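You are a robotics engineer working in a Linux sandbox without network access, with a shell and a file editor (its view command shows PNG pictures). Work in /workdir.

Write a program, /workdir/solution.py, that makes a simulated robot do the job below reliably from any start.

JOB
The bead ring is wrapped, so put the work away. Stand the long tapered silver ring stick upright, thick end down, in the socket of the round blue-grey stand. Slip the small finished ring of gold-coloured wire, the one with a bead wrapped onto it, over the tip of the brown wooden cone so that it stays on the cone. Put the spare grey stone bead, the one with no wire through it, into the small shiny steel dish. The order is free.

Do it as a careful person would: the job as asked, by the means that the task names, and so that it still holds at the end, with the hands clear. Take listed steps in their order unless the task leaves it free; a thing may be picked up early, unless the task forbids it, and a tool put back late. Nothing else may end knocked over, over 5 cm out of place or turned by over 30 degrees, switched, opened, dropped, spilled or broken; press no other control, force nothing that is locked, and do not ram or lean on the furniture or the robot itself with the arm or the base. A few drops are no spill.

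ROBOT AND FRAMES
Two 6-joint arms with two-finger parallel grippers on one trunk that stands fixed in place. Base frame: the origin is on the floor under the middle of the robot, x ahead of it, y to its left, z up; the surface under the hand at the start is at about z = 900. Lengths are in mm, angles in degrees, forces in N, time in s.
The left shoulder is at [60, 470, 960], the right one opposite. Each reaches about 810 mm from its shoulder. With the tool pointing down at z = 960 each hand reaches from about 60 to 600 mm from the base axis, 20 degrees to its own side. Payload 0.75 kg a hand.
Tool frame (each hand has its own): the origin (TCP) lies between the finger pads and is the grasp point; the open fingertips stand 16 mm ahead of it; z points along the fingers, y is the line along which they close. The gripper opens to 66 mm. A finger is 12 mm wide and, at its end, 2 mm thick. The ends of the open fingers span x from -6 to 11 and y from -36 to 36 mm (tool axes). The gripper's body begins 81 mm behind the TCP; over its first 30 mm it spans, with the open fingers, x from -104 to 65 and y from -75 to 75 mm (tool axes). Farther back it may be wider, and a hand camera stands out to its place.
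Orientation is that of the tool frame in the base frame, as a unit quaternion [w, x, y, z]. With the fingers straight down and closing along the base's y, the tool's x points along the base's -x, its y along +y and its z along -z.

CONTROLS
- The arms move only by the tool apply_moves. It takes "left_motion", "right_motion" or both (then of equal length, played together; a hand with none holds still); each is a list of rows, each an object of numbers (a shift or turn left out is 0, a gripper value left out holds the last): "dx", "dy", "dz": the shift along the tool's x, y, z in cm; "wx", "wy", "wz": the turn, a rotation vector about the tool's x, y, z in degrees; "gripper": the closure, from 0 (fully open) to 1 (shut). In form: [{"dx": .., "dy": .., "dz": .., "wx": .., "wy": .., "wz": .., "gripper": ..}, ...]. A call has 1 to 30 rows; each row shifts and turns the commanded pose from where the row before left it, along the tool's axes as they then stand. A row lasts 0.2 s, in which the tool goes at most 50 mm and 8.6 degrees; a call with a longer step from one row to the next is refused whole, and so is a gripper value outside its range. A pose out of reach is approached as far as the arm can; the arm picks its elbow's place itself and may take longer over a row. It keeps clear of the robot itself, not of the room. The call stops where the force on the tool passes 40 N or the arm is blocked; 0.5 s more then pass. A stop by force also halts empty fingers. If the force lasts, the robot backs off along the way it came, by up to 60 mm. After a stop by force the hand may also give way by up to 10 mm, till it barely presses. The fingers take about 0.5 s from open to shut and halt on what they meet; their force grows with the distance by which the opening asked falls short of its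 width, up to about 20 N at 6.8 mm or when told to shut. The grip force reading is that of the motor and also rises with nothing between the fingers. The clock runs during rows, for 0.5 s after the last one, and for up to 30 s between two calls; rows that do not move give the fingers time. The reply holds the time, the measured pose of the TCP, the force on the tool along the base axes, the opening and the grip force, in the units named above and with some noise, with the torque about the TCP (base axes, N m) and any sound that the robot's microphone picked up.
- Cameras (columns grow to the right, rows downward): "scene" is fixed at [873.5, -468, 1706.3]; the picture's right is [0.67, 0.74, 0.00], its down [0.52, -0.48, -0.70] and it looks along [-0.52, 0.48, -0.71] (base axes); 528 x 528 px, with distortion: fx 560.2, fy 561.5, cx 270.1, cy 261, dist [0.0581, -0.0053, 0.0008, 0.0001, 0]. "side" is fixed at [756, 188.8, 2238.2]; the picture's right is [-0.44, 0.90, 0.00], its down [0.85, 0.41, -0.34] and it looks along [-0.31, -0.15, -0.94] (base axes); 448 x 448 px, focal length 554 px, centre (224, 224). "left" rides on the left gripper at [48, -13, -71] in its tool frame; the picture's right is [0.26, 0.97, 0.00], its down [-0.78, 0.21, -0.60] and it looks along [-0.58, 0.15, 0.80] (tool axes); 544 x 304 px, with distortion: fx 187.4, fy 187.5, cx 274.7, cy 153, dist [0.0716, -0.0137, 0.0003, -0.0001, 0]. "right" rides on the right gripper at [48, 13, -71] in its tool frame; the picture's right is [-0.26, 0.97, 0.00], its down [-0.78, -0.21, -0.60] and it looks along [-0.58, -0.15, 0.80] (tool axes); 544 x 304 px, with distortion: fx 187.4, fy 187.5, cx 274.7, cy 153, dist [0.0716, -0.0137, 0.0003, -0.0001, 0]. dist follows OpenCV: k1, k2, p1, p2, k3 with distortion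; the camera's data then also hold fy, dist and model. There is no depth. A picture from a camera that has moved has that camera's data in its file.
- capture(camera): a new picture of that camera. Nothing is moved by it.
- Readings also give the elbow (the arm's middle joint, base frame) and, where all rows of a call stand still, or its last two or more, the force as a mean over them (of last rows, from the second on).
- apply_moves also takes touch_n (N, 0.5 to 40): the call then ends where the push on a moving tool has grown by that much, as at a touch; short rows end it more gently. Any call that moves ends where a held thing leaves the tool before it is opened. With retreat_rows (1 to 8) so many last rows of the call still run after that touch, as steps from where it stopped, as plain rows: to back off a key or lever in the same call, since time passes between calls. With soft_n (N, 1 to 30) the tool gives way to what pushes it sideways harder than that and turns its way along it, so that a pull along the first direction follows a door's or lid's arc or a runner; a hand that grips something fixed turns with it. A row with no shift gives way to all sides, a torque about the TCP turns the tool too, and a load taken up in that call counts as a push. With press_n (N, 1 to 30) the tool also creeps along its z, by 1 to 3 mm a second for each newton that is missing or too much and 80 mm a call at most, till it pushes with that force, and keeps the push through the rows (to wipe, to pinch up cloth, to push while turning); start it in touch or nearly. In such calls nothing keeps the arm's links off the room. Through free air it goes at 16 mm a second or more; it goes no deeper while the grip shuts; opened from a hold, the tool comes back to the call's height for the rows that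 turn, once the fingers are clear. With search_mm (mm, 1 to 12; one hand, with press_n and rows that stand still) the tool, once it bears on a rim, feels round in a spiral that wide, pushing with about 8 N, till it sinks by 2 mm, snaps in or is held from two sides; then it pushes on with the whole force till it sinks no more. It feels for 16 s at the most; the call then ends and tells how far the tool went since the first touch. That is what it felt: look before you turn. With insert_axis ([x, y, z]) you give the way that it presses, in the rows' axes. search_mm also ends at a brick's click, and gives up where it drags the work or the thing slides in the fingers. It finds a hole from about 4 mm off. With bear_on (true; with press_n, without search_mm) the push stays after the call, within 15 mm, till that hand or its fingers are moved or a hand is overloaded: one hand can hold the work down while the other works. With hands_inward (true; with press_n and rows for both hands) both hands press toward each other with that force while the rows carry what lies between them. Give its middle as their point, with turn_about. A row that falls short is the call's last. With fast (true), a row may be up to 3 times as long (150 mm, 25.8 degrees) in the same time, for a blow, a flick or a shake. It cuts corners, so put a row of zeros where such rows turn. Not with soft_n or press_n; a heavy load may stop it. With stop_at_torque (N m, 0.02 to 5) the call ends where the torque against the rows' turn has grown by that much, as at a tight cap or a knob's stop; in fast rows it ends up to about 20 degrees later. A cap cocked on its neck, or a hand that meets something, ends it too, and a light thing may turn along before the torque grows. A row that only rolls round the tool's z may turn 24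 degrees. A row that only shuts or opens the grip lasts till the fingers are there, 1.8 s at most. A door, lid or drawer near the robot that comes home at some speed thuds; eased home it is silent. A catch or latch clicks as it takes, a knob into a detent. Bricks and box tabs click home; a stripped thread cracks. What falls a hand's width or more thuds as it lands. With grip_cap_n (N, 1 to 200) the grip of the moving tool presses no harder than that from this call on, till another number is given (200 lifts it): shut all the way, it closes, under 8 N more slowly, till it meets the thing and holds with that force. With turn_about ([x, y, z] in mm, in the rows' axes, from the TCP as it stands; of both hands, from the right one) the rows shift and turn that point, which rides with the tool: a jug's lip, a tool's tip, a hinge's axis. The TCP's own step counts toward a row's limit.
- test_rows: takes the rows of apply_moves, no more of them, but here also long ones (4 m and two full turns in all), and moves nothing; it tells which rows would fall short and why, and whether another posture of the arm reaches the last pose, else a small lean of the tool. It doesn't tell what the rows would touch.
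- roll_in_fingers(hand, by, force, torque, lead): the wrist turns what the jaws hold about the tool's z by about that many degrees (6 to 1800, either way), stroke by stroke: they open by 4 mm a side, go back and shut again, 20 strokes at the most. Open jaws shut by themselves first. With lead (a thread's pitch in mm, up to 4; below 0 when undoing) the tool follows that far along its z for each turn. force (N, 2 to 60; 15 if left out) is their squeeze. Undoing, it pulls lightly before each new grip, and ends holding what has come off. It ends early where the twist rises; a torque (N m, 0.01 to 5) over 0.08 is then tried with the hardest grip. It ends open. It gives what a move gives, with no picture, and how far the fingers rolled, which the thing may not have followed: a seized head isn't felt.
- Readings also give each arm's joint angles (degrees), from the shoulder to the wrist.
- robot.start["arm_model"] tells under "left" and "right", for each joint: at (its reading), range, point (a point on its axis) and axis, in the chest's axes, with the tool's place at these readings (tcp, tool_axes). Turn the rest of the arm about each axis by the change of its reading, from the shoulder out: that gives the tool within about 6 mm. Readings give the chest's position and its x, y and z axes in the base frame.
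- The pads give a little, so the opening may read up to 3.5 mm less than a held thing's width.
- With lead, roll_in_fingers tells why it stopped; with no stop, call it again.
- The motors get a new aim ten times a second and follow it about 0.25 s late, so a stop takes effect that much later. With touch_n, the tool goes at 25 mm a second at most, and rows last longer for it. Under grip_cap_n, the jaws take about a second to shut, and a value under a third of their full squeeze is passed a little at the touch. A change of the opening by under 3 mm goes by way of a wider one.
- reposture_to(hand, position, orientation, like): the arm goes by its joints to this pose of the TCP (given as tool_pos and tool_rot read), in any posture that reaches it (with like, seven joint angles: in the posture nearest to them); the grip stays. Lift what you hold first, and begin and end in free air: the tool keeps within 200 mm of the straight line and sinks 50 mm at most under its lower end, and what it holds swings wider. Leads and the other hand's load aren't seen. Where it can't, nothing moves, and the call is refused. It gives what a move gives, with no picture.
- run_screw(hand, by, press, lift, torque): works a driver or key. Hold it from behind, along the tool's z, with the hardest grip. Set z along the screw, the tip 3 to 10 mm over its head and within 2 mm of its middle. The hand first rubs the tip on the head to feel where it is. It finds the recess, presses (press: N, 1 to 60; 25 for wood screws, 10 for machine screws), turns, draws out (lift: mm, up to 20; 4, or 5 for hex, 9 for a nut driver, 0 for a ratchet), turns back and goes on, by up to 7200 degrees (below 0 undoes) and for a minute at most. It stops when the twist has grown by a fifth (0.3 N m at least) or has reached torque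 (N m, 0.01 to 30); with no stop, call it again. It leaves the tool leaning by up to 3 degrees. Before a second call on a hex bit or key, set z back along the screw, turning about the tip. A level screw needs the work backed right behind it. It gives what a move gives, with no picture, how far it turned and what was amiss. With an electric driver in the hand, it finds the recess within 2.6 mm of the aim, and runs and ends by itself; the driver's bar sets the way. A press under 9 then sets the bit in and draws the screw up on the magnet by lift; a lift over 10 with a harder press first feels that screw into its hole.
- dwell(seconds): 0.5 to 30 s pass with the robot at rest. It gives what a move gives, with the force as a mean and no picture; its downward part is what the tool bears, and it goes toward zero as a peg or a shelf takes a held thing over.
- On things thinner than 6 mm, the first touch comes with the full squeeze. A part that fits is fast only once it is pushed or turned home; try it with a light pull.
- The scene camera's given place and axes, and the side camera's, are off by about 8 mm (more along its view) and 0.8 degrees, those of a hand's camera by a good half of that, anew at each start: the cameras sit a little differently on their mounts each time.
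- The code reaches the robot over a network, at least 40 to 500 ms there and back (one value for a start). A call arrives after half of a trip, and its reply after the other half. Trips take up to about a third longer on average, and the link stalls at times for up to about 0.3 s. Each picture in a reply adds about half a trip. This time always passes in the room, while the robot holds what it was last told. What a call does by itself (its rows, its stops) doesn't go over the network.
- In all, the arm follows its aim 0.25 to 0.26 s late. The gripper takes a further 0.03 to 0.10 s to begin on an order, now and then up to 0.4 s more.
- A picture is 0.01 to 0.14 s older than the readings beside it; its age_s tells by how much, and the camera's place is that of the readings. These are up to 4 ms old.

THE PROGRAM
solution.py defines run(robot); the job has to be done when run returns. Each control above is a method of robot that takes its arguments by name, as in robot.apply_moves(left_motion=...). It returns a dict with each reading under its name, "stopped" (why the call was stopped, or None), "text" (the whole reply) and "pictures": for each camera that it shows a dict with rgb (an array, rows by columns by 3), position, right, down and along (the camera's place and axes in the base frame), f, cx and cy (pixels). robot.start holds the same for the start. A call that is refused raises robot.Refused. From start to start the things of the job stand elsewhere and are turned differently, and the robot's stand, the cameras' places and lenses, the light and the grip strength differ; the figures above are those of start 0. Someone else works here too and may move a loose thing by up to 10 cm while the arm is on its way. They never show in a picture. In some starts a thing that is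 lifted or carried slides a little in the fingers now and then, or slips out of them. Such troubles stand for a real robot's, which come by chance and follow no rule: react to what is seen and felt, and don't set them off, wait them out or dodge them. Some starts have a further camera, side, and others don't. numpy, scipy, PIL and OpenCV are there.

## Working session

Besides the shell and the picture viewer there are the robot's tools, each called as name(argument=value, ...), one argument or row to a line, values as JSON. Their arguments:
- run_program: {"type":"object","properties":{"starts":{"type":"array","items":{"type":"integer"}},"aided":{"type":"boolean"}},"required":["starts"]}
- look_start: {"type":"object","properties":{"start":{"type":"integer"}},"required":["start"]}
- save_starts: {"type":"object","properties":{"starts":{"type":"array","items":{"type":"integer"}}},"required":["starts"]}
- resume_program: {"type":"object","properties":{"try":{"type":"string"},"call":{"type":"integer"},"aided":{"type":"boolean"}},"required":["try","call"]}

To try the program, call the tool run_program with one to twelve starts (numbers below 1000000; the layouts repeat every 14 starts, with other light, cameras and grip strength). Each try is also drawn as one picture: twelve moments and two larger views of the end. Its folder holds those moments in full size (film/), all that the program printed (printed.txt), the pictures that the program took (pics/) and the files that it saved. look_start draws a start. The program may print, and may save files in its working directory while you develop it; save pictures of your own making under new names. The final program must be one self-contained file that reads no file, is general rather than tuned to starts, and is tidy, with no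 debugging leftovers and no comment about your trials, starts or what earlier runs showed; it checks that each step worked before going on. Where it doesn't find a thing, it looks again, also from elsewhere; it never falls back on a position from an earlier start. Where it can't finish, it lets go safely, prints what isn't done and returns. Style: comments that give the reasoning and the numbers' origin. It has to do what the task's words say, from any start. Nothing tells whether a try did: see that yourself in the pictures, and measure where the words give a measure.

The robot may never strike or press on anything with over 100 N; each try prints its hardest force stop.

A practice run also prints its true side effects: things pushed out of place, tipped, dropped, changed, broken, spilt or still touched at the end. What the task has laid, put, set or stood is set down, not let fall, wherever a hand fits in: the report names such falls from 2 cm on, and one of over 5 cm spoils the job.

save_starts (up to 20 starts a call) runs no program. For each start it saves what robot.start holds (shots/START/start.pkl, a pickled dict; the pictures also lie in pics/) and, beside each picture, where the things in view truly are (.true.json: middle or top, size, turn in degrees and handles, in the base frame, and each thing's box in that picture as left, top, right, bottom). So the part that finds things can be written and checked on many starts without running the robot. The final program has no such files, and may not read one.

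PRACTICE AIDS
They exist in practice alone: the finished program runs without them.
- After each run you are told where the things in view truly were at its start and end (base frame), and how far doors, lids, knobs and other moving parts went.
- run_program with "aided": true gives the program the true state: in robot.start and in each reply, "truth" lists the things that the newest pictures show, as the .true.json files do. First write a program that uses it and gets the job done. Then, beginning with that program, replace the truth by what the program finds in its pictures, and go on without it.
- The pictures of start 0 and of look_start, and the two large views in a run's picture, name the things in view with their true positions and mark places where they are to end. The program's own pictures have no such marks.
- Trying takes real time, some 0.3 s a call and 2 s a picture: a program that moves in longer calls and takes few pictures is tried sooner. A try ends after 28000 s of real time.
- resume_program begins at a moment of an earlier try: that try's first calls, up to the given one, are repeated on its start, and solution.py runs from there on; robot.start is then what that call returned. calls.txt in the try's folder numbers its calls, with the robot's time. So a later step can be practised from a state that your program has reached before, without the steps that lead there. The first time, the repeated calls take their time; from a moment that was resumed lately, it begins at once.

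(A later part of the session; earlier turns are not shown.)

```bash
cd /workdir; cat runs/005_start1/printed.txt; ls runs/005_start1 runs/005_start1/pics; cat dev/m1.py
```

```text
305.89066674222016 299.980432695201 199.8055304539892 11.226034867220879 11.222930988193864 [0. 0. 0.] [0. 0. 0.]
swing     l t=2.7 to=[ 300.  470. 1150.] err=[-0.1 -0.5 -0.3] dq=[ 0.1 -0.8  2.2  0.  -1.8  0.1] res=[ 0.02 -0.11  0.15  0.12 -0.16 -0.06] f=[-5.3 -1.2 -8.2] gap=66.1 gf=0.0
swing     r t=6.8 to=[ 500. -211. 1040.] err=[ 1.4  2.4 -1.6] dq=[ 11.6  27.1 -10.7 -11.6 -33.1  13.2] res=[ 0.21  0.69 -0.76 -0.2   0.31  0.2 ] f=[-1.2 -1.9 -0.5] gap=66.0 gf=0.2
   TRUE {'name': 'ring stick', 'centre': [645.0, -211.0, 910.0], 'size': [25.0, 25.0, 290.0], 'yaw': -90.0, 'tilt': 92, 'foot_top_z': [891.0, 929.0]}
line      r t=9.9 to=[ 530. -211.  960.] err=[-0.3 -1.7 -1.2] dq=[ -2.3   6.1   5.5  -0.1 -12.    0.2] res=[-0.15 -0.04  0.26  0.03 -0.01 -0.02] f=[-0.7 -0.4  1.4] gap=66.0 gf=0.0
  settle  r t=11.8 to=[ 530. -211.  960.] err=[0.2 0.3 0.5] dq=[ 0.1  0.  -0.3 -0.   0.   0. ] res=[-0.01 -0.01 -0.08  0.07 -0.    0.08] f=[7.1 3.9 3.9] gap=66.0 gf=0.0
   TRUE {'name': 'ring stick', 'centre': [645.0, -211.0, 910.0], 'size': [25.0, 25.0, 290.0], 'yaw': -90.0, 'tilt': 92, 'foot_top_z': [891.0, 929.0]}
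line      r t=14.9 to=[ 530. -211.  924.] err=[ 0.4 -1.4 -1.5] dq=[ 0.   1.8  4.2 -0.8 -5.8  1.4] res=[-0.17  0.13  0.04  0.08  0.01 -0.31] f=[-4.9 -4.   0.7] gap=66.0 gf=0.0
  settle  r t=16.8 to=[ 530. -211.  924.] err=[ 0.4 -1.6 -1.2] dq=[ 0.2 -0.1 -0.  -0.1 -0.   0.3] res=[-0.16  0.13 -0.02 -0.02  0.14 -0.27] f=[-1.9 -1.3 -0.4] gap=66.0 gf=0.2
  settle  r t=18.6 to=[ 530. -211.  924.] err=[-0.6  0.8 -0.9] dq=[ 0.2 -0.1  0.   0.  -0.1  0.3] res=[ 0.13  0.1  -0.01 -0.07  0.04 -0.07] f=[-1.4 -1.5 -1. ] gap=66.0 gf=0.1
grip 0 24.7 32.0 [ 529.3 -210.   923.2] [ 0.13 -0.03  0.67]
   TRUE {'name': 'ring stick', 'centre': [645.0, -212.0, 910.0], 'size': [25.0, 25.0, 290.0], 'yaw': -92.0, 'tilt': 92, 'foot_top_z': [891.0, 929.0]}
line      r t=22.9 to=[ 530. -211.  934.] err=[-1.1  0.3 -5.9] dq=[-0.2 -0.6 -1.1  0.4  1.7 -0.5] res=[ 0.16  0.71 -0.15 -0.19  0.37  0.37] f=[ 6.6  5.3 -0.8] gap=24.7 gf=32.7
   TRUE {'name': 'ring stick', 'centre': [644.0, -214.0, 913.0], 'size': [25.0, 25.0, 290.0], 'yaw': -92.0, 'tilt': 93, 'foot_top_z': [891.0, 934.0]}
line      r t=27.0 to=[ 400. -211.  934.] err=[-0.4  1.1 -1.2] dq=[ 10.7 -19.   28.1  -4.7  -7.   14.7] res=[ 0.2   0.19  0.   -0.18 -0.1   0.68] f=[ 3.8  3.8 -2.7] gap=24.7 gf=32.3
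   TRUE {'name': 'ring stick', 'centre': [514.0, -212.0, 915.0], 'size': [25.0, 25.0, 290.0], 'yaw': -92.0, 'tilt': 94, 'foot_top_z': [891.0, 939.0]}
line      r t=29.1 to=[ 400. -211.  924.] err=[ 1.5 -1.9  0.3] dq=[-0.2  0.6  1.  -0.3 -1.6  0. ] res=[-0.31 -0.03 -0.02 -0.03  0.03 -0.3 ] f=[ 1.3 -0.5 -4.5] gap=24.7 gf=31.9
grip 50 49.6 0.1 [ 401.7 -212.5  924.4] [ 5.4   5.13 -0.68]
line      r t=33.2 to=[ 400. -211.  980.] err=[-0.8  0.9  2.2] dq=[ 0.3 -3.8 -6.3  2.2  9.9 -3.4] res=[ 0.14 -0.45  0.25 -0.   -0.38  0.05] f=[1.1 3.1 1.2] gap=49.6 gf=0.1
   TRUE {'name': 'ring stick', 'centre': [516.0, -215.0, 910.0], 'size': [25.0, 25.0, 290.0], 'yaw': -93.0, 'tilt': 92, 'foot_top_z': [891.0, 929.0]}
   TRUE {'name': 'ring stick', 'centre': [516.0, -215.0, 910.0], 'size': [25.0, 25.0, 290.0], 'yaw': -93.0, 'tilt': 92, 'foot_top_z': [891.0, 929.0]}
line      r t=36.6 to=[ 476. -215.  970.] err=[ 1.5  0.6 -0.3] dq=[-12.3  22.1 -32.6  15.9  24.9 -18.6] res=[-0.06  0.44 -0.66  0.06  0.32 -0.29] f=[-6.  -2.9 -3.7] gap=49.6 gf=0.1
  settle  r t=38.5 to=[ 476. -215.  970.] err=[ 2.   0.7 -0.9] dq=[ 0.1 -0.4  0.7 -0.1 -0.3  0.3] res=[-0.03  0.4  -0.49 -0.06 -0.01 -0.25] f=[ 2.8  1.  -1.2] gap=49.6 gf=0.1
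  settle  r t=40.4 to=[ 476. -215.  970.] err=[ 0.4 -0.1 -1.8] dq=[ 0.  -0.4  0.5  0.1  0.   0.3] res=[ 0.02  0.27 -0.1  -0.14  0.05  0.26] f=[ 4.2  2.3 -1.3] gap=49.6 gf=0.2
  settle  r t=42.3 to=[ 476. -215.  970.] err=[-0.5 -0.8  0.2] dq=[-0.  -0.3  0.1  0.1 -0.  -0.3] res=[-0.01 -0.14  0.2  -0.1   0.01 -0.11] f=[5.5 3.3 0.7] gap=49.6 gf=0.1
  settle  r t=44.1 to=[ 476. -215.  970.] err=[ 0.2 -0.1  0.9] dq=[ 0.   0.1 -0.2  0.1 -0.   0.1] res=[-0.05  0.08 -0.31  0.06  0.32  0.06] f=[-10.5  -6.5  -7.3] gap=49.6 gf=0.1
   TRUE {'name': 'ring stick', 'centre': [516.0, -215.0, 910.0], 'size': [25.0, 25.0, 290.0], 'yaw': -93.0, 'tilt': 92, 'foot_top_z': [891.0, 929.0]}
line      r t=47.6 to=[ 476. -215.  920.] err=[-0.7 -1.3 -0.2] dq=[ 0.   1.8  6.9 -0.1 -8.8 -0.1] res=[-0.05 -0.2   0.38 -0.1  -0.12  0.21] f=[ 7.2  3.3 -0.1] gap=49.6 gf=0.1
grip 0 22.1 32.2 [ 475.2 -216.3  919.8] [6.1  3.02 0.21]
   TRUE {'name': 'ring stick', 'centre': [516.0, -215.0, 910.0], 'size': [25.0, 25.0, 290.0], 'yaw': -93.0, 'tilt': 92, 'foot_top_z': [891.0, 929.0]}
line      r t=52.9 to=[ 476. -215.  960.] err=[-1.5 -1.6 -4.5] dq=[ 0.  -1.4 -5.5  0.1  6.9 -0.2] res=[-0.01  0.15  0.62 -0.15 -0.14 -0.1 ] f=[-7.  -3.  -6.7] gap=22.1 gf=32.1
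   TRUE {'name': 'ring stick', 'centre': [514.0, -215.0, 946.0], 'size': [25.0, 25.0, 290.0], 'yaw': -92.0, 'tilt': 92, 'foot_top_z': [927.0, 966.0]}
   TRUE {'name': 'ring stick', 'centre': [514.0, -215.0, 946.0], 'size': [25.0, 25.0, 290.0], 'yaw': -92.0, 'tilt': 92, 'foot_top_z': [927.0, 966.0]}
line      r t=56.6 to=[ 476. -215. 1060.] err=[ 0.6  0.2 -3.6] dq=[  0.    0.9 -21.5   0.2  20.    0.1] res=[-0.03  0.48 -0.1   0.04  0.13 -0.37] f=[18.6 11.5  7.2] gap=22.1 gf=31.5
   TRUE {'name': 'ring stick', 'centre': [516.0, -214.0, 1047.0], 'size': [25.0, 25.0, 290.0], 'yaw': -92.0, 'tilt': 92, 'foot_top_z': [1027.0, 1066.0]}
swing     r t=60.9 to=[ 324. -118. 1100.] err=[1.3 0.  0.2] dq=[ 21.7 -10.9   8.8  -0.    1.6 -31.1] res=[-0.02  0.21 -0.35 -0.26  0.14 -0.19] f=[-1.3 -2.6 -5.6] gap=22.1 gf=31.5
   TRUE {'name': 'ring stick', 'centre': [349.0, -83.0, 1093.0], 'size': [25.0, 25.0, 290.0], 'yaw': -39.0, 'tilt': 90, 'foot_top_z': [1079.0, 1108.0]}
swing     r t=71.1 to=[ 360.  -70. 1085.] err=[-1.1 -3.3  1.6] dq=[   0.   -18.6   68.6    0.3 -140.     0.2] res=[-0.03 -0.6   0.59  0.5  -0.08 -0.8 ] f=[ 0.8 -2.4 -2.1] gap=22.1 gf=32.2
  settle  r t=73.0 to=[ 360.  -70. 1085.] err=[-0.4 -1.8 -4.2] dq=[ 0.   0.6 -0.6 -0.5  0.1  0.8] res=[ 0.03 -0.04  0.51  0.48  0.18 -0.79] f=[-0.4 -0.1 -5.1] gap=22.1 gf=32.3
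  settle  r t=74.9 to=[ 360.  -70. 1085.] err=[-1.1 -0.1 -0.9] dq=[-0.   0.  -0.5 -0.5 -0.2  0.8] res=[-0.06 -0.08  0.19 -0.66  0.03  0.43] f=[ 2.1  1.4 -6.5] gap=22.1 gf=31.9
  settle  r t=76.7 to=[ 360.  -70. 1085.] err=[ 0.4 -0.6  0.1] dq=[ 0.1  0.1 -0.2  0.7 -0.  -0.4] res=[ 0.09 -0.07  0.03  0.71  0.07 -0.83] f=[ 4.1  4.9 -4.8] gap=22.1 gf=31.8
   TRUE {'name': 'ring stick', 'centre': [371.0, -70.0, 1135.0], 'size': [25.0, 25.0, 290.0], 'yaw': -48.0, 'tilt': 3, 'foot_top_z': [989.0, 1281.0]}
   TRUE {'name': 'ring stick', 'centre': [371.0, -70.0, 1135.0], 'size': [25.0, 25.0, 290.0], 'yaw': -48.0, 'tilt': 3, 'foot_top_z': [989.0, 1281.0]}
swing     l t=82.7 to=[ 306.6   26.2 1040. ] err=[ 2.7 -0.1 -8.6] dq=[ 60.9  23.3   8.1  -0.1 -76.3   0.1] res=[-0.04  1.14 -0.44 -1.1   0.74  0.54] f=[-2.4  4.2 -3.3] gap=66.1 gf=0.1
   TRUE {'name': 'ring stick', 'centre': [370.0, -71.0, 1135.0], 'size': [25.0, 25.0, 290.0], 'yaw': -48.0, 'tilt': 3, 'foot_top_z': [990.0, 1281.0]}
swing     l t=86.4 to=[ 301.7   34.9 1010. ] err=[ 0.3  1.7 -7.3] dq=[  0.   -3.4  18.    1.1 -31.1  -0.5] res=[-0.15  0.56  0.43 -3.8  -0.09  3.8 ] f=[ 1.7 -2.  -2. ] gap=66.1 gf=0.0
   TRUE {'name': 'ring stick', 'centre': [370.0, -71.0, 1136.0], 'size': [25.0, 25.0, 290.0], 'yaw': -48.0, 'tilt': 3, 'foot_top_z': [990.0, 1281.0]}
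swing     l t=91.1 to=[ 352.2   39.7 1040. ] err=[1.1 0.5 1.4] dq=[-15.1   8.6 -27.1  42.2  47.2 -62.9] res=[-0.17 -0.11  0.02  0.29 -0.1  -0.52] f=[-1.9  2.5 -1.6] gap=66.1 gf=0.0
   TRUE {'name': 'ring stick', 'centre': [370.0, -71.0, 1136.0], 'size': [25.0, 25.0, 290.0], 'yaw': -48.0, 'tilt': 3, 'foot_top_z': [990.0, 1282.0]}
swing     l t=97.7 to=[ 270.9   -5.4 1040. ] err=[-2.3  0.   1.5] dq=[ 30.6   0.1  -0.  -77.1   0.1 118.8] res=[ 0.16 -0.39  0.27  0.25 -0.26  0.22] f=[-1.9 11.5 -4.5] gap=66.1 gf=0.0
   TRUE {'name': 'ring stick', 'centre': [370.0, -71.0, 1137.0], 'size': [25.0, 25.0, 290.0], 'yaw': -48.0, 'tilt': 3, 'foot_top_z': [991.0, 1282.0]}
small     r t=99.8 to=[ 357.3  -69.1 1084.2] err=[-0.2 -0.5  2.8] dq=[ 0.4  0.   0.2  0.2 -0.3  0.1] res=[-0.17 -0.24  0.01 -0.67 -0.24  0.75] f=[-0.5 -2.1 -4.1] gap=22.1 gf=32.0
  settle  r t=101.7 to=[ 357.3  -69.1 1084.2] err=[-0.2  0.4 -1. ] dq=[ 0.2  0.2 -0.   0.7  0.2 -0.8] res=[ 0.05  0.04 -0.03  0.03  0.25 -0.35] f=[-0.9 -0.3 -3.2] gap=22.1 gf=32.2
  settle  r t=103.5 to=[ 357.3  -69.1 1084.2] err=[-0.3  0.6 -0.7] dq=[-0.  -0.   0.  -0.  -0.2  0.3] res=[ 0.01  0.   -0.09 -0.22  0.38  0.32] f=[-2.6 -0.4 -8.5] gap=22.1 gf=31.8
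  settle  r t=105.4 to=[ 357.3  -69.1 1084.2] err=[-0.2  0.8 -0.2] dq=[-0.  -0.   0.1  0.2 -0.4 -0.3] res=[ 0.09  0.09 -0.1   0.1   0.05  0.03] f=[ 3.4  5.4 -7.6] gap=22.1 gf=31.5
  settle  r t=107.3 to=[ 357.3  -69.1 1084.2] err=[-0.  -0.3  3.9] dq=[-0.1 -0.1  0.1 -0.1 -0.  -0. ] res=[-0.05 -0.16 -0.06 -0.39 -0.67  0.02] f=[1.2 0.  0.3] gap=22.1 gf=32.3
small     r t=109.1 to=[ 359.8  -71.6 1083.5] err=[-0.8 -0.4 -2.2] dq=[-0.6  0.2  0.2 -0.8  0.5  0.9] res=[-0.02  0.1   0.33 -0.27 -0.36  0.07] f=[-2.   0.1 -4. ] gap=22.1 gf=32.4
  settle  r t=111.0 to=[ 359.8  -71.6 1083.5] err=[ 0.2 -1.4  1.5] dq=[ 0.  -0.1 -0.3  0.3  0.4 -0.1] res=[ 0.03 -0.25  0.15  0.6  -0.15 -0.52] f=[-0.2 -1.5 -5. ] gap=22.1 gf=31.4
  settle  r t=112.9 to=[ 359.8  -71.6 1083.5] err=[-0.1  0.6 -0.3] dq=[-0.   0.2 -0.1 -0.6  0.2  0.5] res=[ 0.11  0.1  -0.06  0.25 -0.04 -0.02] f=[ 1.   3.8 -3.2] gap=22.1 gf=32.1
  settle  r t=114.8 to=[ 359.8  -71.6 1083.5] err=[ 0.2 -1.   0. ] dq=[-0.1 -0.1  0.1 -0.3  0.   0. ] res=[-0.19 -0.13  0.13 -0.45  0.04  0.29] f=[ 0.  -0.8 -1.5] gap=22.1 gf=31.9
  settle  r t=116.6 to=[ 359.8  -71.6 1083.5] err=[-0.6  0.1 -1.3] dq=[ 0.2  0.1 -0.1  0.4 -0.  -0.3] res=[0.08 0.03 0.11 0.08 0.04 0.12] f=[ 1.5  2.6 -7.1] gap=22.1 gf=32.2
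small     r t=118.5 to=[ 360.4  -70.8 1085.6] err=[-0.9 -0.1  2.2] dq=[-0.1 -0.1 -0.5 -0.1  0.4 -0.1] res=[ 0.07 -0.3  -0.   -0.    0.12  0.  ] f=[ 0.2 -1.8 -2.6] gap=22.1 gf=31.6
  settle  r t=120.4 to=[ 360.4  -70.8 1085.6] err=[ 0.4 -0.5  0.4] dq=[-0.1  0.3  0.   0.  -0.1 -0. ] res=[-0.27 -0.06  0.01 -0.83  0.01  0.75] f=[ 2.3  1.9 -6.1] gap=22.1 gf=32.0
  settle  r t=122.2 to=[ 360.4  -70.8 1085.6] err=[ 0.1  0.4 -1.1] dq=[ 0.3  0.1 -0.   0.8 -0.  -0.8] res=[ 0.    0.12 -0.03 -0.06  0.09  0.23] f=[ 2.3  0.5 -6.4] gap=22.1 gf=32.1
  settle  r t=124.1 to=[ 360.4  -70.8 1085.6] err=[ 0.1  0.1 -0.1] dq=[-0.  -0.1  0.   0.1 -0.1 -0.2] res=[-0.03  0.08  0.02 -0.12 -0.21  0.13] f=[ 2.2  2.7 -3.3] gap=22.1 gf=31.8
small     r t=126.0 to=[ 360.   -67.9 1084.8] err=[-0.3 -0.2  2.2] dq=[ 0.4  0.4 -0.4  0.8  0.1 -0.7] res=[ 0.05 -0.33 -0.11  0.15  0.44 -0.3 ] f=[-1.3 -1.9 -5.2] gap=22.1 gf=32.2
  settle  r t=127.9 to=[ 360.   -67.9 1084.8] err=[ 0.3  1.2 -0.9] dq=[-0.   0.3  0.1 -0.1 -0.4  0.3] res=[ 0.23  0.35 -0.11  0.76 -0.39 -0.32] f=[ 2.8  1.2 -3.8] gap=22.1 gf=32.0
  settle  r t=129.8 to=[ 360.   -67.9 1084.8] err=[-2.4  1.8  0. ] dq=[-0.2 -0.4  0.1 -0.8  0.4  0.3] res=[ 0.35  0.06  0.05  0.04 -0.25  0.07] f=[-1.8 -0.1 -4.7] gap=22.1 gf=31.8
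  settle  r t=131.6 to=[ 360.   -67.9 1084.8] err=[ 0.7 -0.2 -0.8] dq=[-0.4 -0.1 -0.  -0.   0.2 -0.1] res=[ 0.03 -0.02  0.03  0.39  0.19 -0.47] f=[ 1.9 -0.4 -6.3] gap=22.1 gf=31.7
  settle  r t=133.5 to=[ 360.   -67.9 1084.8] err=[-0.1  0.4 -0.1] dq=[-0.   0.  -0.  -0.4 -0.2  0.5] res=[-0.2   0.   -0.07 -1.03  0.18  0.8 ] f=[-1.6  0.2 -4.1] gap=22.1 gf=32.1
small     r t=135.4 to=[ 360.2  -67.2 1082.4] err=[ 1.1 -0.6 -0.3] dq=[ 0.2  0.4  0.1  1.1 -0.6 -0.8] res=[-0.2   0.01 -0.05 -0.28  0.19  0.48] f=[-2.2 -0.3 -4.4] gap=22.1 gf=31.9
  settle  r t=137.3 to=[ 360.2  -67.2 1082.4] err=[-0.4  0.4  0.3] dq=[ 0.2 -0.   0.1  0.3 -0.2 -0.5] res=[ 0.09 -0.07 -0.07  0.1   0.25 -0.12] f=[-2.  -2.1 -3.6] gap=22.1 gf=32.1
  settle  r t=139.1 to=[ 360.2  -67.2 1082.4] err=[ 1.1 -0.3 -0.5] dq=[-0.1  0.1  0.1 -0.1 -0.2  0.1] res=[ 0.1   0.14 -0.05  0.89 -0.1  -0.72] f=[ 0.2  0.2 -7. ] gap=22.1 gf=31.9
  settle  r t=141.1 to=[ 360.2  -67.2 1082.4] err=[ 1.1 -0.1  1.9] dq=[-0.1 -0.1  0.  -0.9  0.1  0.7] res=[-0.14  0.08 -0.13 -0.18 -0.46  0.26] f=[-2.8 -1.4 -5.7] gap=22.1 gf=31.6
  settle  r t=143.0 to=[ 360.2  -67.2 1082.4] err=[-0.1 -0.1 -0.4] dq=[ 0.1 -0.1  0.1  0.2  0.5 -0.3] res=[ 0.04 -0.09 -0.02  0.13  0.41 -0.14] f=[-2.1  0.9 -3.5] gap=22.1 gf=32.0
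small     r t=145.0 to=[ 360.4  -67.1 1080.3] err=[ 0.2 -0.3 -1.5] dq=[-0.   0.4  0.1 -0.2 -0.8  0.2] res=[-0.04  0.07  0.1  -0.01  0.05  0.11] f=[ 0.  -1.6 -5.2] gap=22.1 gf=32.3
  settle  r t=146.8 to=[ 360.4  -67.1 1080.3] err=[-0.8  0.2  3.8] dq=[ 0.  -0.1 -0.1  0.  -0.1 -0.1] res=[ 0.29 -0.21 -0.04  0.83 -0.49 -0.67] f=[ 6.1  5.1 -4.5] gap=22.1 gf=32.5
  settle  r t=148.7 to=[ 360.4  -67.1 1080.3] err=[ 1.2 -1.1  2.7] dq=[-0.3  0.2  0.  -0.8  0.5  0.7] res=[-0.1  -0.11 -0.07  0.25 -0.32 -0.04] f=[ 3.4  2.8 -0.3] gap=22.1 gf=32.1
  settle  r t=150.6 to=[ 360.4  -67.1 1080.3] err=[-0.   0.5 -3.3] dq=[ 0.1  0.1  0.1 -0.3  0.3  0. ] res=[-0.16  0.26  0.05 -0.82  0.2   0.91] f=[-2.4 -0.8 -4.2] gap=22.1 gf=32.2
  settle  r t=152.4 to=[ 360.4  -67.1 1080.3] err=[-0.7  0.2  1.6] dq=[ 0.2 -0.3 -0.1  0.8 -0.2 -0.9] res=[ 0.23 -0.13  0.    0.62 -0.13  0.37] f=[-0.7  0.6 -4.3] gap=22.1 gf=32.5
small     r t=154.3 to=[ 355.7  -66.2 1082.8] err=[ 1.  -1.5 -0.5] dq=[ 0.6 -0.5  0.2  0.8  0.5 -1.5] res=[-0.18 -0.21  0.06  0.09  0.5   0.29] f=[ 1.  -1.3 -5.3] gap=22.1 gf=31.8
  settle  r t=156.2 to=[ 355.7  -66.2 1082.8] err=[0.1 0.8 3.3] dq=[ 0.2  0.2 -0.1 -0.1 -0.5 -0.3] res=[-0.14  0.01 -0.21 -0.81 -0.52  0.47] f=[-2.7 -0.6 -3.8] gap=22.1 gf=31.8
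  settle  r t=158.0 to=[ 355.7  -66.2 1082.8] err=[-0.7  1.   0.2] dq=[ 0.1 -0.   0.2  0.8  0.5 -0.5] res=[ 0.24  0.03 -0.1   0.48  0.06 -0.2 ] f=[ 0.2  3.1 -0.4] gap=22.1 gf=32.0
  settle  r t=159.9 to=[ 355.7  -66.2 1082.8] err=[ 0.5 -0.4 -0.3] dq=[-0.2 -0.   0.1 -0.5 -0.1  0.2] res=[ 0.05 -0.01  0.01  0.51  0.06 -0.01] f=[-0.6  0.1 -5.8] gap=22.1 gf=32.3
  settle  r t=161.8 to=[ 355.7  -66.2 1082.8] err=[-1.2  1.2  0.2] dq=[-0.   0.  -0.  -0.5 -0.1  0. ] res=[ 0.15 -0.01 -0.08 -0.17  0.13 -0.12] f=[-0.3  3.2 -5.7] gap=22.1 gf=32.5
small     r t=163.7 to=[ 355.4  -65.9 1085.8] err=[ 1.2 -0.5 -1. ] dq=[-0.1 -0.4 -0.2  0.3  0.5 -0. ] res=[-0.09  0.05 -0.08  0.23  0.31 -0.04] f=[ 2.2  0.1 -4.9] gap=22.1 gf=32.0
  settle  r t=165.5 to=[ 355.4  -65.9 1085.8] err=[-1.1  0.5 -0.6] dq=[ 0.1 -0.1  0.1 -0.2 -0.3  0. ] res=[-0.06  0.05  0.11 -0.85 -0.18  0.41] f=[-4.7 -3.2 -6.5] gap=22.1 gf=31.8
  settle  r t=167.4 to=[ 355.4  -65.9 1085.8] err=[0.6 0.7 1.3] dq=[ 0.1 -0.  -0.1  0.9  0.2 -0.4] res=[ 0.16  0.07 -0.27  0.71  0.05 -0.47] f=[ 2.1  0.6 -3. ] gap=22.1 gf=32.0
  settle  r t=169.3 to=[ 355.4  -65.9 1085.8] err=[0.2 0.3 0.1] dq=[-0.2 -0.1  0.3 -0.7 -0.   0.5] res=[ 0.03  0.05 -0.09  0.12  0.04  0.09] f=[ 0.5  1.9 -2.4] gap=22.1 gf=32.4
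[[ 0.52645346  0.01394543  0.3799114  -0.50751242 -0.32329101  0.70352866]
 [-0.37533139 -1.83023257 -0.48025916  0.35317247 -0.86776645  0.22827626]] [[ 0.15361494  0.09203827  0.29537307  0.62298771  0.14282016  0.14014272]
 [-0.12159116 -1.43375705 -0.85892239  0.34001774 -0.61197159 -0.2828989 ]]
   TRUE {'name': 'ring stick', 'centre': [366.0, -66.0, 1136.0], 'size': [25.0, 25.0, 290.0], 'yaw': -48.0, 'tilt': 4, 'foot_top_z': [990.0, 1281.0]}
runs/005_start1:
calls.txt
film
film.png
log.pkl
pics
printed.txt
solution.py

runs/005_start1/pics:
000_left.json
000_left.png
000_right.json
000_right.png
000_scene.json
000_scene.png
000_side.json
000_side.png
004_right.json
004_right.png
007_right.json
007_right.png
013_right.json
013_right.png
015_right.json
015_right.png
017_scene.json
017_scene.png
019_scene.json
019_scene.png
024_scene.json
024_scene.png
025_scene.json
025_scene.png
032_right.json
032_right.png
035_right.json
035_right.png
037_right.json
037_right.png
040_right.json
040_right.png
041_scene.json
041_scene.png
043_scene.json
043_scene.png
045_scene.json
045_scene.png
053_scene.json
053_scene.png
054_right.json
054_right.png
057_left.json
057_left.png
059_left.json
059_left.png
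062_left.json
062_left.png
065_left.json
065_left.png
113_scene.json
113_scene.png
import numpy as np, cv2, pickle
np.set_printoptions(suppress=True,linewidth=220)
LOG=[]
def unit(v): return v/np.linalg.norm(v,axis=-1,keepdims=True)
def turn(v): return cv2.Rodrigues(np.radians(np.asarray(v,float)))[0]
def turn_of(R):
    from scipy.spatial.transform import Rotation
    return Rotation.from_matrix(R).as_rotvec(degrees=True)
def rot_of(q):
    from scipy.spatial.transform import Rotation
    return Rotation.from_quat([*q[1:],q[0]]).as_matrix()
def Rz(a): return turn([0,0,a])
def Ry(a): return turn([0,a,0])
def wrap(a): return (a+180)%360-180
class Spy:
    def __init__(s,robot): s._r=robot; s.start=robot.start; s.Refused=robot.Refused; LOG.append(('start',{},robot.start))
    def __getattr__(s,n):
        def f(**kw):
            r=getattr(s._r,n)(**kw); LOG.append((n,kw,r)); return r
        return f
class Arm:
    def __init__(s,robot,side):
        s.robot,s.side=robot,side
        m=robot.start['arm_model'][side]; pts=np.array(m['point']); k=[0,1,3,4,5,6]; s.k=k
        s.lim=np.array(m['range'])[k]; s.sg=m['axis'][0][2]
        s.sh=pts[1]+np.round(robot.start['chest position'])
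        s.up=np.linalg.norm(pts[3]-pts[1]); s.fore=np.linalg.norm(pts[5]-pts[3]); s.hand=np.linalg.norm(m['tcp']-pts[5])
        u=pts[3]-pts[1]; s.bend=np.degrees(np.arctan2(u@Rz(s.sg*m['at'][0])[:,0],u[2]))-m['at'][1]
        s.read(robot.start); s.cp,s.cR=s.p,s.R
        s.lead=np.array([[.2,.85,.4,.1,.22,.1],[-.2,-.85,-.8,-.1,-.3,-.1]])
    def fk(s,q):
        B=Rz(s.sg*q[0]); el=s.sh+B@Ry(q[1]+s.bend)[:,2]*s.up
        F=B@Ry(q[1]+q[2]); wr=el+F[:,2]*s.fore; G=F@Rz(s.sg*q[3]); R=G@Ry(q[4])@Rz(s.sg*q[5])
        return wr+R[:,2]*s.hand,R
    def ik(s,p,R,near,slack=0):
        w=p-R[:,2]*s.hand-s.sh; d=np.linalg.norm(w)
        c=(d*d-s.up**2-s.fore**2)/(2*s.up*s.fore)
        if abs(c)>1: return None
        e=np.arccos(c); a=np.degrees(np.arctan2(w[1],w[0]))
        q2=np.degrees(np.arctan2(np.hypot(w[0],w[1]),w[2])-np.arctan2(s.fore*np.sin(e),s.up+s.fore*c))-s.bend
        q3=np.degrees(e)+s.bend
        W=(Rz(a)@Ry(q2+q3)).T@R
        best=None
        for sg in (1,-1):
            q5=sg*np.degrees(np.arccos(np.clip(W[2,2],-1,1))); q4=np.degrees(np.arctan2(sg*W[1,2],sg*W[0,2]))
            M=(Rz(q4)@Ry(q5)).T@W; q6=np.degrees(np.arctan2(M[1,0],M[0,0]))
            q=np.array([s.sg*a,q2,q3,s.sg*q4,q5,s.sg*q6])
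            if best is None or abs(q[3]-near[3])<abs(best[3]-near[3]): best=q
        return best
    def read(s,r):
        s.r=r; s.p=np.array(r[s.side+'_tool_pos']); s.R=rot_of(r[s.side+'_tool_rot'])
        s.f=np.array(r.get(s.side+'_mean force',r[s.side+'_force'])); s.gap=r[s.side+'_finger_gap']
        q=np.array(r[s.side+'_joint angles'])[s.k]; s.q=q
        f=s.ik(s.p,s.R,q)
        if f is not None and np.abs(f-q).max()<.3: s.q=f
    def play(s,qs,grip=None,**kw):
        rows=[]
        for q in qs:
            p,R=s.fk(q); d=p-s.cp; w=turn_of(s.cR.T@R)
            n=max(1,int(np.ceil(max(np.linalg.norm(d)/49,np.linalg.norm(w)/8.5))))
            for i in range(n):
                row=dict(zip(('dx','dy','dz','wx','wy','wz'),map(float,np.r_[s.cR.T@d/n/10,w/n])))
                if grip is not None: row['gripper']=float(1-grip/66)
                rows.append(row); s.cR=s.cR@turn(w/n)
            s.cp=p
        for i in range(0,len(rows),30):
            r=s.robot.apply_moves(**{s.side+'_motion':rows[i:i+30]},**kw); s.read(r)
            if r['stopped'] or 'out of reach' in r['text']:
                print('  !!',[l for l in r['text'].split('\n') if 'stopped' in l or 'reach' in l]); s.cp,s.cR=s.p,s.R; return False
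        return True
    def follow(s,qs,tag='',grip=None,relax=True,learn=True,**kw):
        q0=s.q; qs=[q0]+list(qs); mid=s.lead.mean(0); dq=np.diff(qs,axis=0)
        way=np.where(np.abs(qs[-1]-q0)+np.abs(dq)>.12,np.sign(dq),0)
        off=np.where(way>0,s.lead[0],np.where(way<0,s.lead[1],mid))
        seq=[q0+off[0]]+list(qs[1:]+off); seq+=[seq[-1]]*2
        if relax: seq+=[qs[-1]+mid]*2
        ok=s.play(seq,grip,**kw); res=s.q-qs[-1]
        if ok and learn:
            for j,w in enumerate(way[-1]):
                if w==0: continue
                k=int(w<0); moved=(s.q[j]-q0[j])*w>.06
                if moved: s.lead[k,j]-=.7*np.clip(res[j],-1,1); s.lead[1-k,j]-=.3*np.clip(res[j],-1,1)
                else: s.lead[k,j]+=w*np.clip(abs(res[j]),.1,.5)
        p,R=s.fk(qs[-1])
        print(f"{tag:9s} {s.side[0]} t={s.r['time']:.1f} to={p.round(1)} err={(s.p-p).round(1)} dq={(qs[-1]-q0).round(1)} res={res.round(2)} f={s.f.round(1)} gap={s.gap} gf={s.r[s.side+'_grip_force']}")
        return ok
    def line(s,p,R=None,tag='line',step=25,**kw):
        R=s.tR if R is None else R; p=np.array(p,float); s.tp,s.tR=p,R
        d=p-s.p; w=turn_of(s.R.T@R); n=max(1,int(np.ceil(max(np.linalg.norm(d)/step,np.linalg.norm(w)/6))))
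        t=np.arange(1,n+1)/n
        if n>2: t=np.r_[t[:-1],1-.4/n,1-.1/n,1]
        qs=[s.q]
        for u in t:
            q=s.ik(s.p+d*u,s.R@turn(w*u),qs[-1]); assert q is not None and (q>s.lim[:,0]).all() and (q<s.lim[:,1]).all(),(q,p); qs.append(q)
        return s.follow(qs[1:],tag,**kw)
    def swing(s,p,R,tag='swing',speed=6,**kw):
        p=np.array(p,float); s.tp,s.tR=p,R
        q=s.ik(p,R,np.zeros(6)); assert q is not None and (q>s.lim[:,0]).all() and (q<s.lim[:,1]).all(),(q,p)
        n=int(np.ceil(max(np.abs(q-s.q).max()/speed,np.linalg.norm(p-s.p)/30,np.linalg.norm(turn_of(s.R.T@R))/speed)))+2
        t=np.arange(1,n+1)/n; t=.5*t+.5*(3*t*t-2*t**3); t=np.r_[t[:-1],(t[-2]+3)/4,1]
        return s.follow(s.q+np.outer(t,q-s.q),tag,**kw)
    def settle(s,tol=.8,n=4):
        for i in range(n):
            if np.linalg.norm(s.p-s.tp)<tol: break
            s.line(s.tp,s.tR,'  settle')
    def grip(s,gap,**kw):
        r=s.robot.apply_moves(**{s.side+'_motion':[{'gripper':float(1-gap/66)},{'dx':0.},{'dx':0.}]},**kw); s.read(r)
        print('grip',gap,s.gap,r[s.side+'_grip_force'],s.p,s.f)
    def snap(s,cam=None):
        r=s.robot.capture(camera=cam or s.side); return r
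def aim(yaw,tilt=0,roll=0): return Rz(yaw)@Ry(180-tilt)@Rz(roll)
def things(r): return {t['name']:t for t in (r['truth']['things'] if isinstance(r['truth'],dict) else r['truth'])}
def run(robot):
    try: go(Spy(robot))
    finally: pickle.dump(LOG,open('log.pkl','wb'))
```

```bash
cd /workdir; cat dev/e3.py; cat dev/vis.py; cat lib.py; cat mont.py
```

```text
def go(robot):
    T=things(robot.start)
    L,R=Arm(robot,'left'),Arm(robot,'right')
    print(R.up,R.fore,R.hand,R.bend,L.bend,R.fk(R.q)[0]-R.p,L.fk(L.q)[0]-L.p)
    def tr(cam='scene',k='ring stick'):
        t=things(R.snap(cam)).get(k); print('   TRUE',t); return t
    y=T['ring stick']['centre'][1]; st=np.array(T['ring stick stand']['centre'])
    L.swing([300,470,1150],aim(0))
    R.swing([500,y,1040],aim(0,20)); tr('right')
    R.line([530,y,960],aim(0,20)); R.settle(); tr('right')
    R.line([530,y,924],step=10); R.settle(1.5,2); R.snap()
    R.grip(0); tr('right')
    R.line([530,y,934],step=10); tr()
    R.line([400,y,934],step=15); tr()
    R.line([400,y,924],step=10); R.grip(50); R.line([400,y,980]); t=tr(); t=tr()
    x=t['centre'][0]-145+105; y=t['centre'][1]
    R.line([x,y,970],aim(0)); R.settle(); tr('right')
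    R.line([x,y,920],step=10); R.settle(1.5,2); R.snap()
    R.grip(0); tr('right')
    R.line([x,y,960],step=10); tr('right'); tr()
    R.line([x,y,1060],step=20); tr()
    az=np.degrees(np.arctan2(st[1]+470,st[0]-60))
    R.swing([st[0]-60*np.cos(np.radians(az)),st[1]-60*np.sin(np.radians(az)),1100],aim(az)); tr()
    R.swing([st[0],st[1],1085],aim(az,90),speed=4); R.settle(); tr(); tr('right')
    al=np.degrees(np.arctan2(st[1]-470,st[0]-60))
    for da,tilt,back,h in ((0,45,110,1040),(0,60,120,1010),(-25,45,110,1040),(25,45,110,1040)):
        L.swing(np.r_[st[:2],h]-Rz(al+da)[:,0]*back,aim(al+da,tilt)); tr('left')
    for i in range(8):
        R.line(R.tp+np.random.normal(0,1.5,3),tag='small'); R.settle(.6)
    print(R.lead,L.lead)
    tr()
from scipy.ndimage import map_coordinates
from scipy.optimize import least_squares
def rv2R(v): return cv2.Rodrigues(np.asarray(v,float))[0]
def unit(v): return v/np.linalg.norm(v,axis=-1,keepdims=True)
class Cam:
    def __init__(s,pic):
        s.p=np.array(pic['position'],float)
        s.R=Rot.from_matrix(np.array([pic['right'],pic['down'],pic['along']]).T).as_matrix()
        s.f=np.array([pic['f'],pic.get('fy',pic['f'])]); s.c=np.array([pic['cx'],pic['cy']])+PIX0
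        s.d=np.array(pic.get('dist',np.zeros(5)),float); s.rgb=pic['rgb']; s.img=np.asarray(pic['rgb'],np.float32)
        s.h,s.w=s.img.shape[:2]
    def moved(s,p,R):
        import copy; c=copy.copy(s); c.p=p; c.R=R; return c
    def px(s,X):
        Y=(np.asarray(X)-s.p)@s.R; z=np.maximum(Y[...,2],1.); x=Y[...,0]/z; y=Y[...,1]/z
        k1,k2,p1,p2,k3=s.d; r2=np.minimum(x*x+y*y,3.5); k=1+r2*(k1+r2*(k2+r2*k3))
        return np.stack([x*k+2*p1*x*y+p2*(r2+2*x*x),y*k+p1*(r2+2*y*y)+2*p2*x*y],-1)*s.f+s.c
    def ray(s,uv):
        t=(np.asarray(uv,float)-s.c)/s.f; x,y=t[...,0],t[...,1]; k1,k2,p1,p2,k3=s.d
        for _ in range(12):
            r2=x*x+y*y; k=1+r2*(k1+r2*(k2+r2*k3))
            x,y=(t[...,0]-2*p1*x*y-p2*(r2+2*x*x))/k,(t[...,1]-p1*(r2+2*y*y)-2*p2*x*y)/k
        return unit(np.stack([x,y,np.ones_like(x)],-1)@s.R.T)
    def plane(s,uv,z):
        d=s.ray(uv); return s.p+d*((z-s.p[2])/d[...,2])[...,None]
    def sample(s,uv,img=None):
        img=s.img if img is None else img
        return cv2.remap(img,uv[...,0].astype(np.float32),uv[...,1].astype(np.float32),cv2.INTER_CUBIC,borderMode=cv2.BORDER_REPLICATE)
    def inside(s,uv,m=0): return (uv[...,0]>=m)&(uv[...,1]>=m)&(uv[...,0]<=s.w-1-m)&(uv[...,1]<=s.h-1-m)
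PIX0=-0.5
def frame_of(a):
    a=unit(np.asarray(a,float)); u=unit(np.cross(a,[0,1,0] if abs(a[1])<.9 else [1,0,0])); return np.array([u,np.cross(a,u),a]).T
def outline(profile,eye,n=72,step=3.):
    """Outer silhouette of a solid of revolution (axis z, at the origin) seen from eye. Returns (index,fraction,angle), tangent, outward."""
    prof=np.asarray(profile,float); r,z=prof.T
    rho=np.hypot(eye[0],eye[1]); phi=np.arctan2(eye[1],eye[0])
    I=[];F=[];A=[];T=[];N=[]
    ang=phi+np.linspace(0,2*np.pi,n,endpoint=False)
    for i in range(len(prof)):
        k=max(16,int(2*np.pi*r[i]/step)); a=phi+np.linspace(0,2*np.pi,k,endpoint=False)
        I+=[min(i,len(prof)-2)]*k; F+=[float(i==len(prof)-1)]*k; A+=list(a)
        T+=list(np.c_[-np.sin(a),np.cos(a),0*a]); N+=list(np.c_[np.cos(a),np.sin(a),0*a])
    for i in range(len(prof)-1):
        dz=z[i+1]-z[i]
        if dz<1e-6: continue
        sl=(r[i+1]-r[i])/dz; c=(r[i]+sl*(eye[2]-z[i]))/max(rho,1e-6)
        if abs(c)>=1: continue
        k=max(1,int(dz/step))
        for a in (phi+np.arccos(c),phi-np.arccos(c)):
            for f in (np.arange(k)+.5)/k:
                I.append(i);F.append(f);A.append(a);T.append(unit(np.array([sl*np.cos(a),sl*np.sin(a),1])));N.append([np.cos(a),np.sin(a),0])
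    I,F,A,T,N=map(np.array,(I,F,A,T,N))
    X=surf(prof,I,F,A)
    m=unit(np.cross(T,X-eye)); m*=np.sign((m*N).sum(1))[:,None]
    keep=~hits(prof,eye,X+0.05*m)
    return I[keep],F[keep],A[keep],T[keep],m[keep]
def surf(prof,I,F,A):
    q=prof[I]*(1-F[:,None])+prof[I+1]*F[:,None]; return np.c_[q[:,0]*np.cos(A),q[:,0]*np.sin(A),q[:,1]]
def hits(prof,eye,X):
    """whether the rays from eye through X meet the solid"""
    d=X-eye; out=np.zeros(len(X),bool); dzs=np.where(np.abs(d[:,2])<1e-9,1e-9,d[:,2])
    for (r0,z0),(r1,z1) in zip(prof[:-1],prof[1:]):
        if z1-z0<1e-6: continue
        sl=(r1-r0)/(z1-z0); re=r0+sl*(eye[2]-z0)
        a=d[:,0]**2+d[:,1]**2-(sl*d[:,2])**2; b=eye[0]*d[:,0]+eye[1]*d[:,1]-re*sl*d[:,2]; c=eye[0]**2+eye[1]**2-re*re
        t0,t1=(z0-eye[2])/dzs,(z1-eye[2])/dzs; lo,hi=np.maximum(np.minimum(t0,t1),0),np.maximum(t0,t1)
        tm=np.clip(-b/np.where(np.abs(a)<1e-12,1e-12,a),lo,np.maximum(hi,lo))
        out|=(hi>0)&(np.min([a*t*t+2*b*t+c for t in (lo,hi,tm)],0)<0)
    return out
import pickle, json, numpy as np, cv2
def load(s): return pickle.load(open(f'shots/{s}/start.pkl','rb'))
def truth(s,c='scene'): return {t['name']:t for t in json.load(open(f'shots/{s}/pics/000_{c}.true.json'))['things']}
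import sys,cv2,numpy as np,glob
def mont(files,out,cols=3,scale=1,label=True):
    ims=[]
    for f in files:
        im=cv2.imread(f) if isinstance(f,str) else f
        if scale!=1: im=cv2.resize(im,None,fx=scale,fy=scale,interpolation=cv2.INTER_CUBIC if scale>1 else cv2.INTER_AREA)
        if label and isinstance(f,str): cv2.putText(im,f.split('/')[-1][:-4],(3,14),0,0.5,(0,0,255),1)
        ims.append(im)
    h=max(i.shape[0] for i in ims); w=max(i.shape[1] for i in ims)
    ims=[cv2.copyMakeBorder(i,0,h-i.shape[0],0,w-i.shape[1],0) for i in ims]
    while len(ims)%cols: ims.append(np.zeros_like(ims[0]))
    cv2.imwrite(out,np.vstack([np.hstack(ims[k:k+cols]) for k in range(0,len(ims),cols)]))
if __name__=='__main__':
    mont(sys.argv[3:],'pics/m.png',int(sys.argv[1]),float(sys.argv[2]))
```

```bash
cd /workdir; python3 mont.py 3 1 runs/005_start1/pics/0{04,07,13,15,32,35,37,40,54}_right.png runs/005_start1/pics/0{57,59,62,65}_left.png; cp pics/m.png pics/m1.png; python3 mont.py 3 1 runs/005_start1/pics/0{00,25,53}_scene.png runs/005_start1/pics/113_scene.png runs/005_start1/pics/000_side.png
```

```text
(no output)
```

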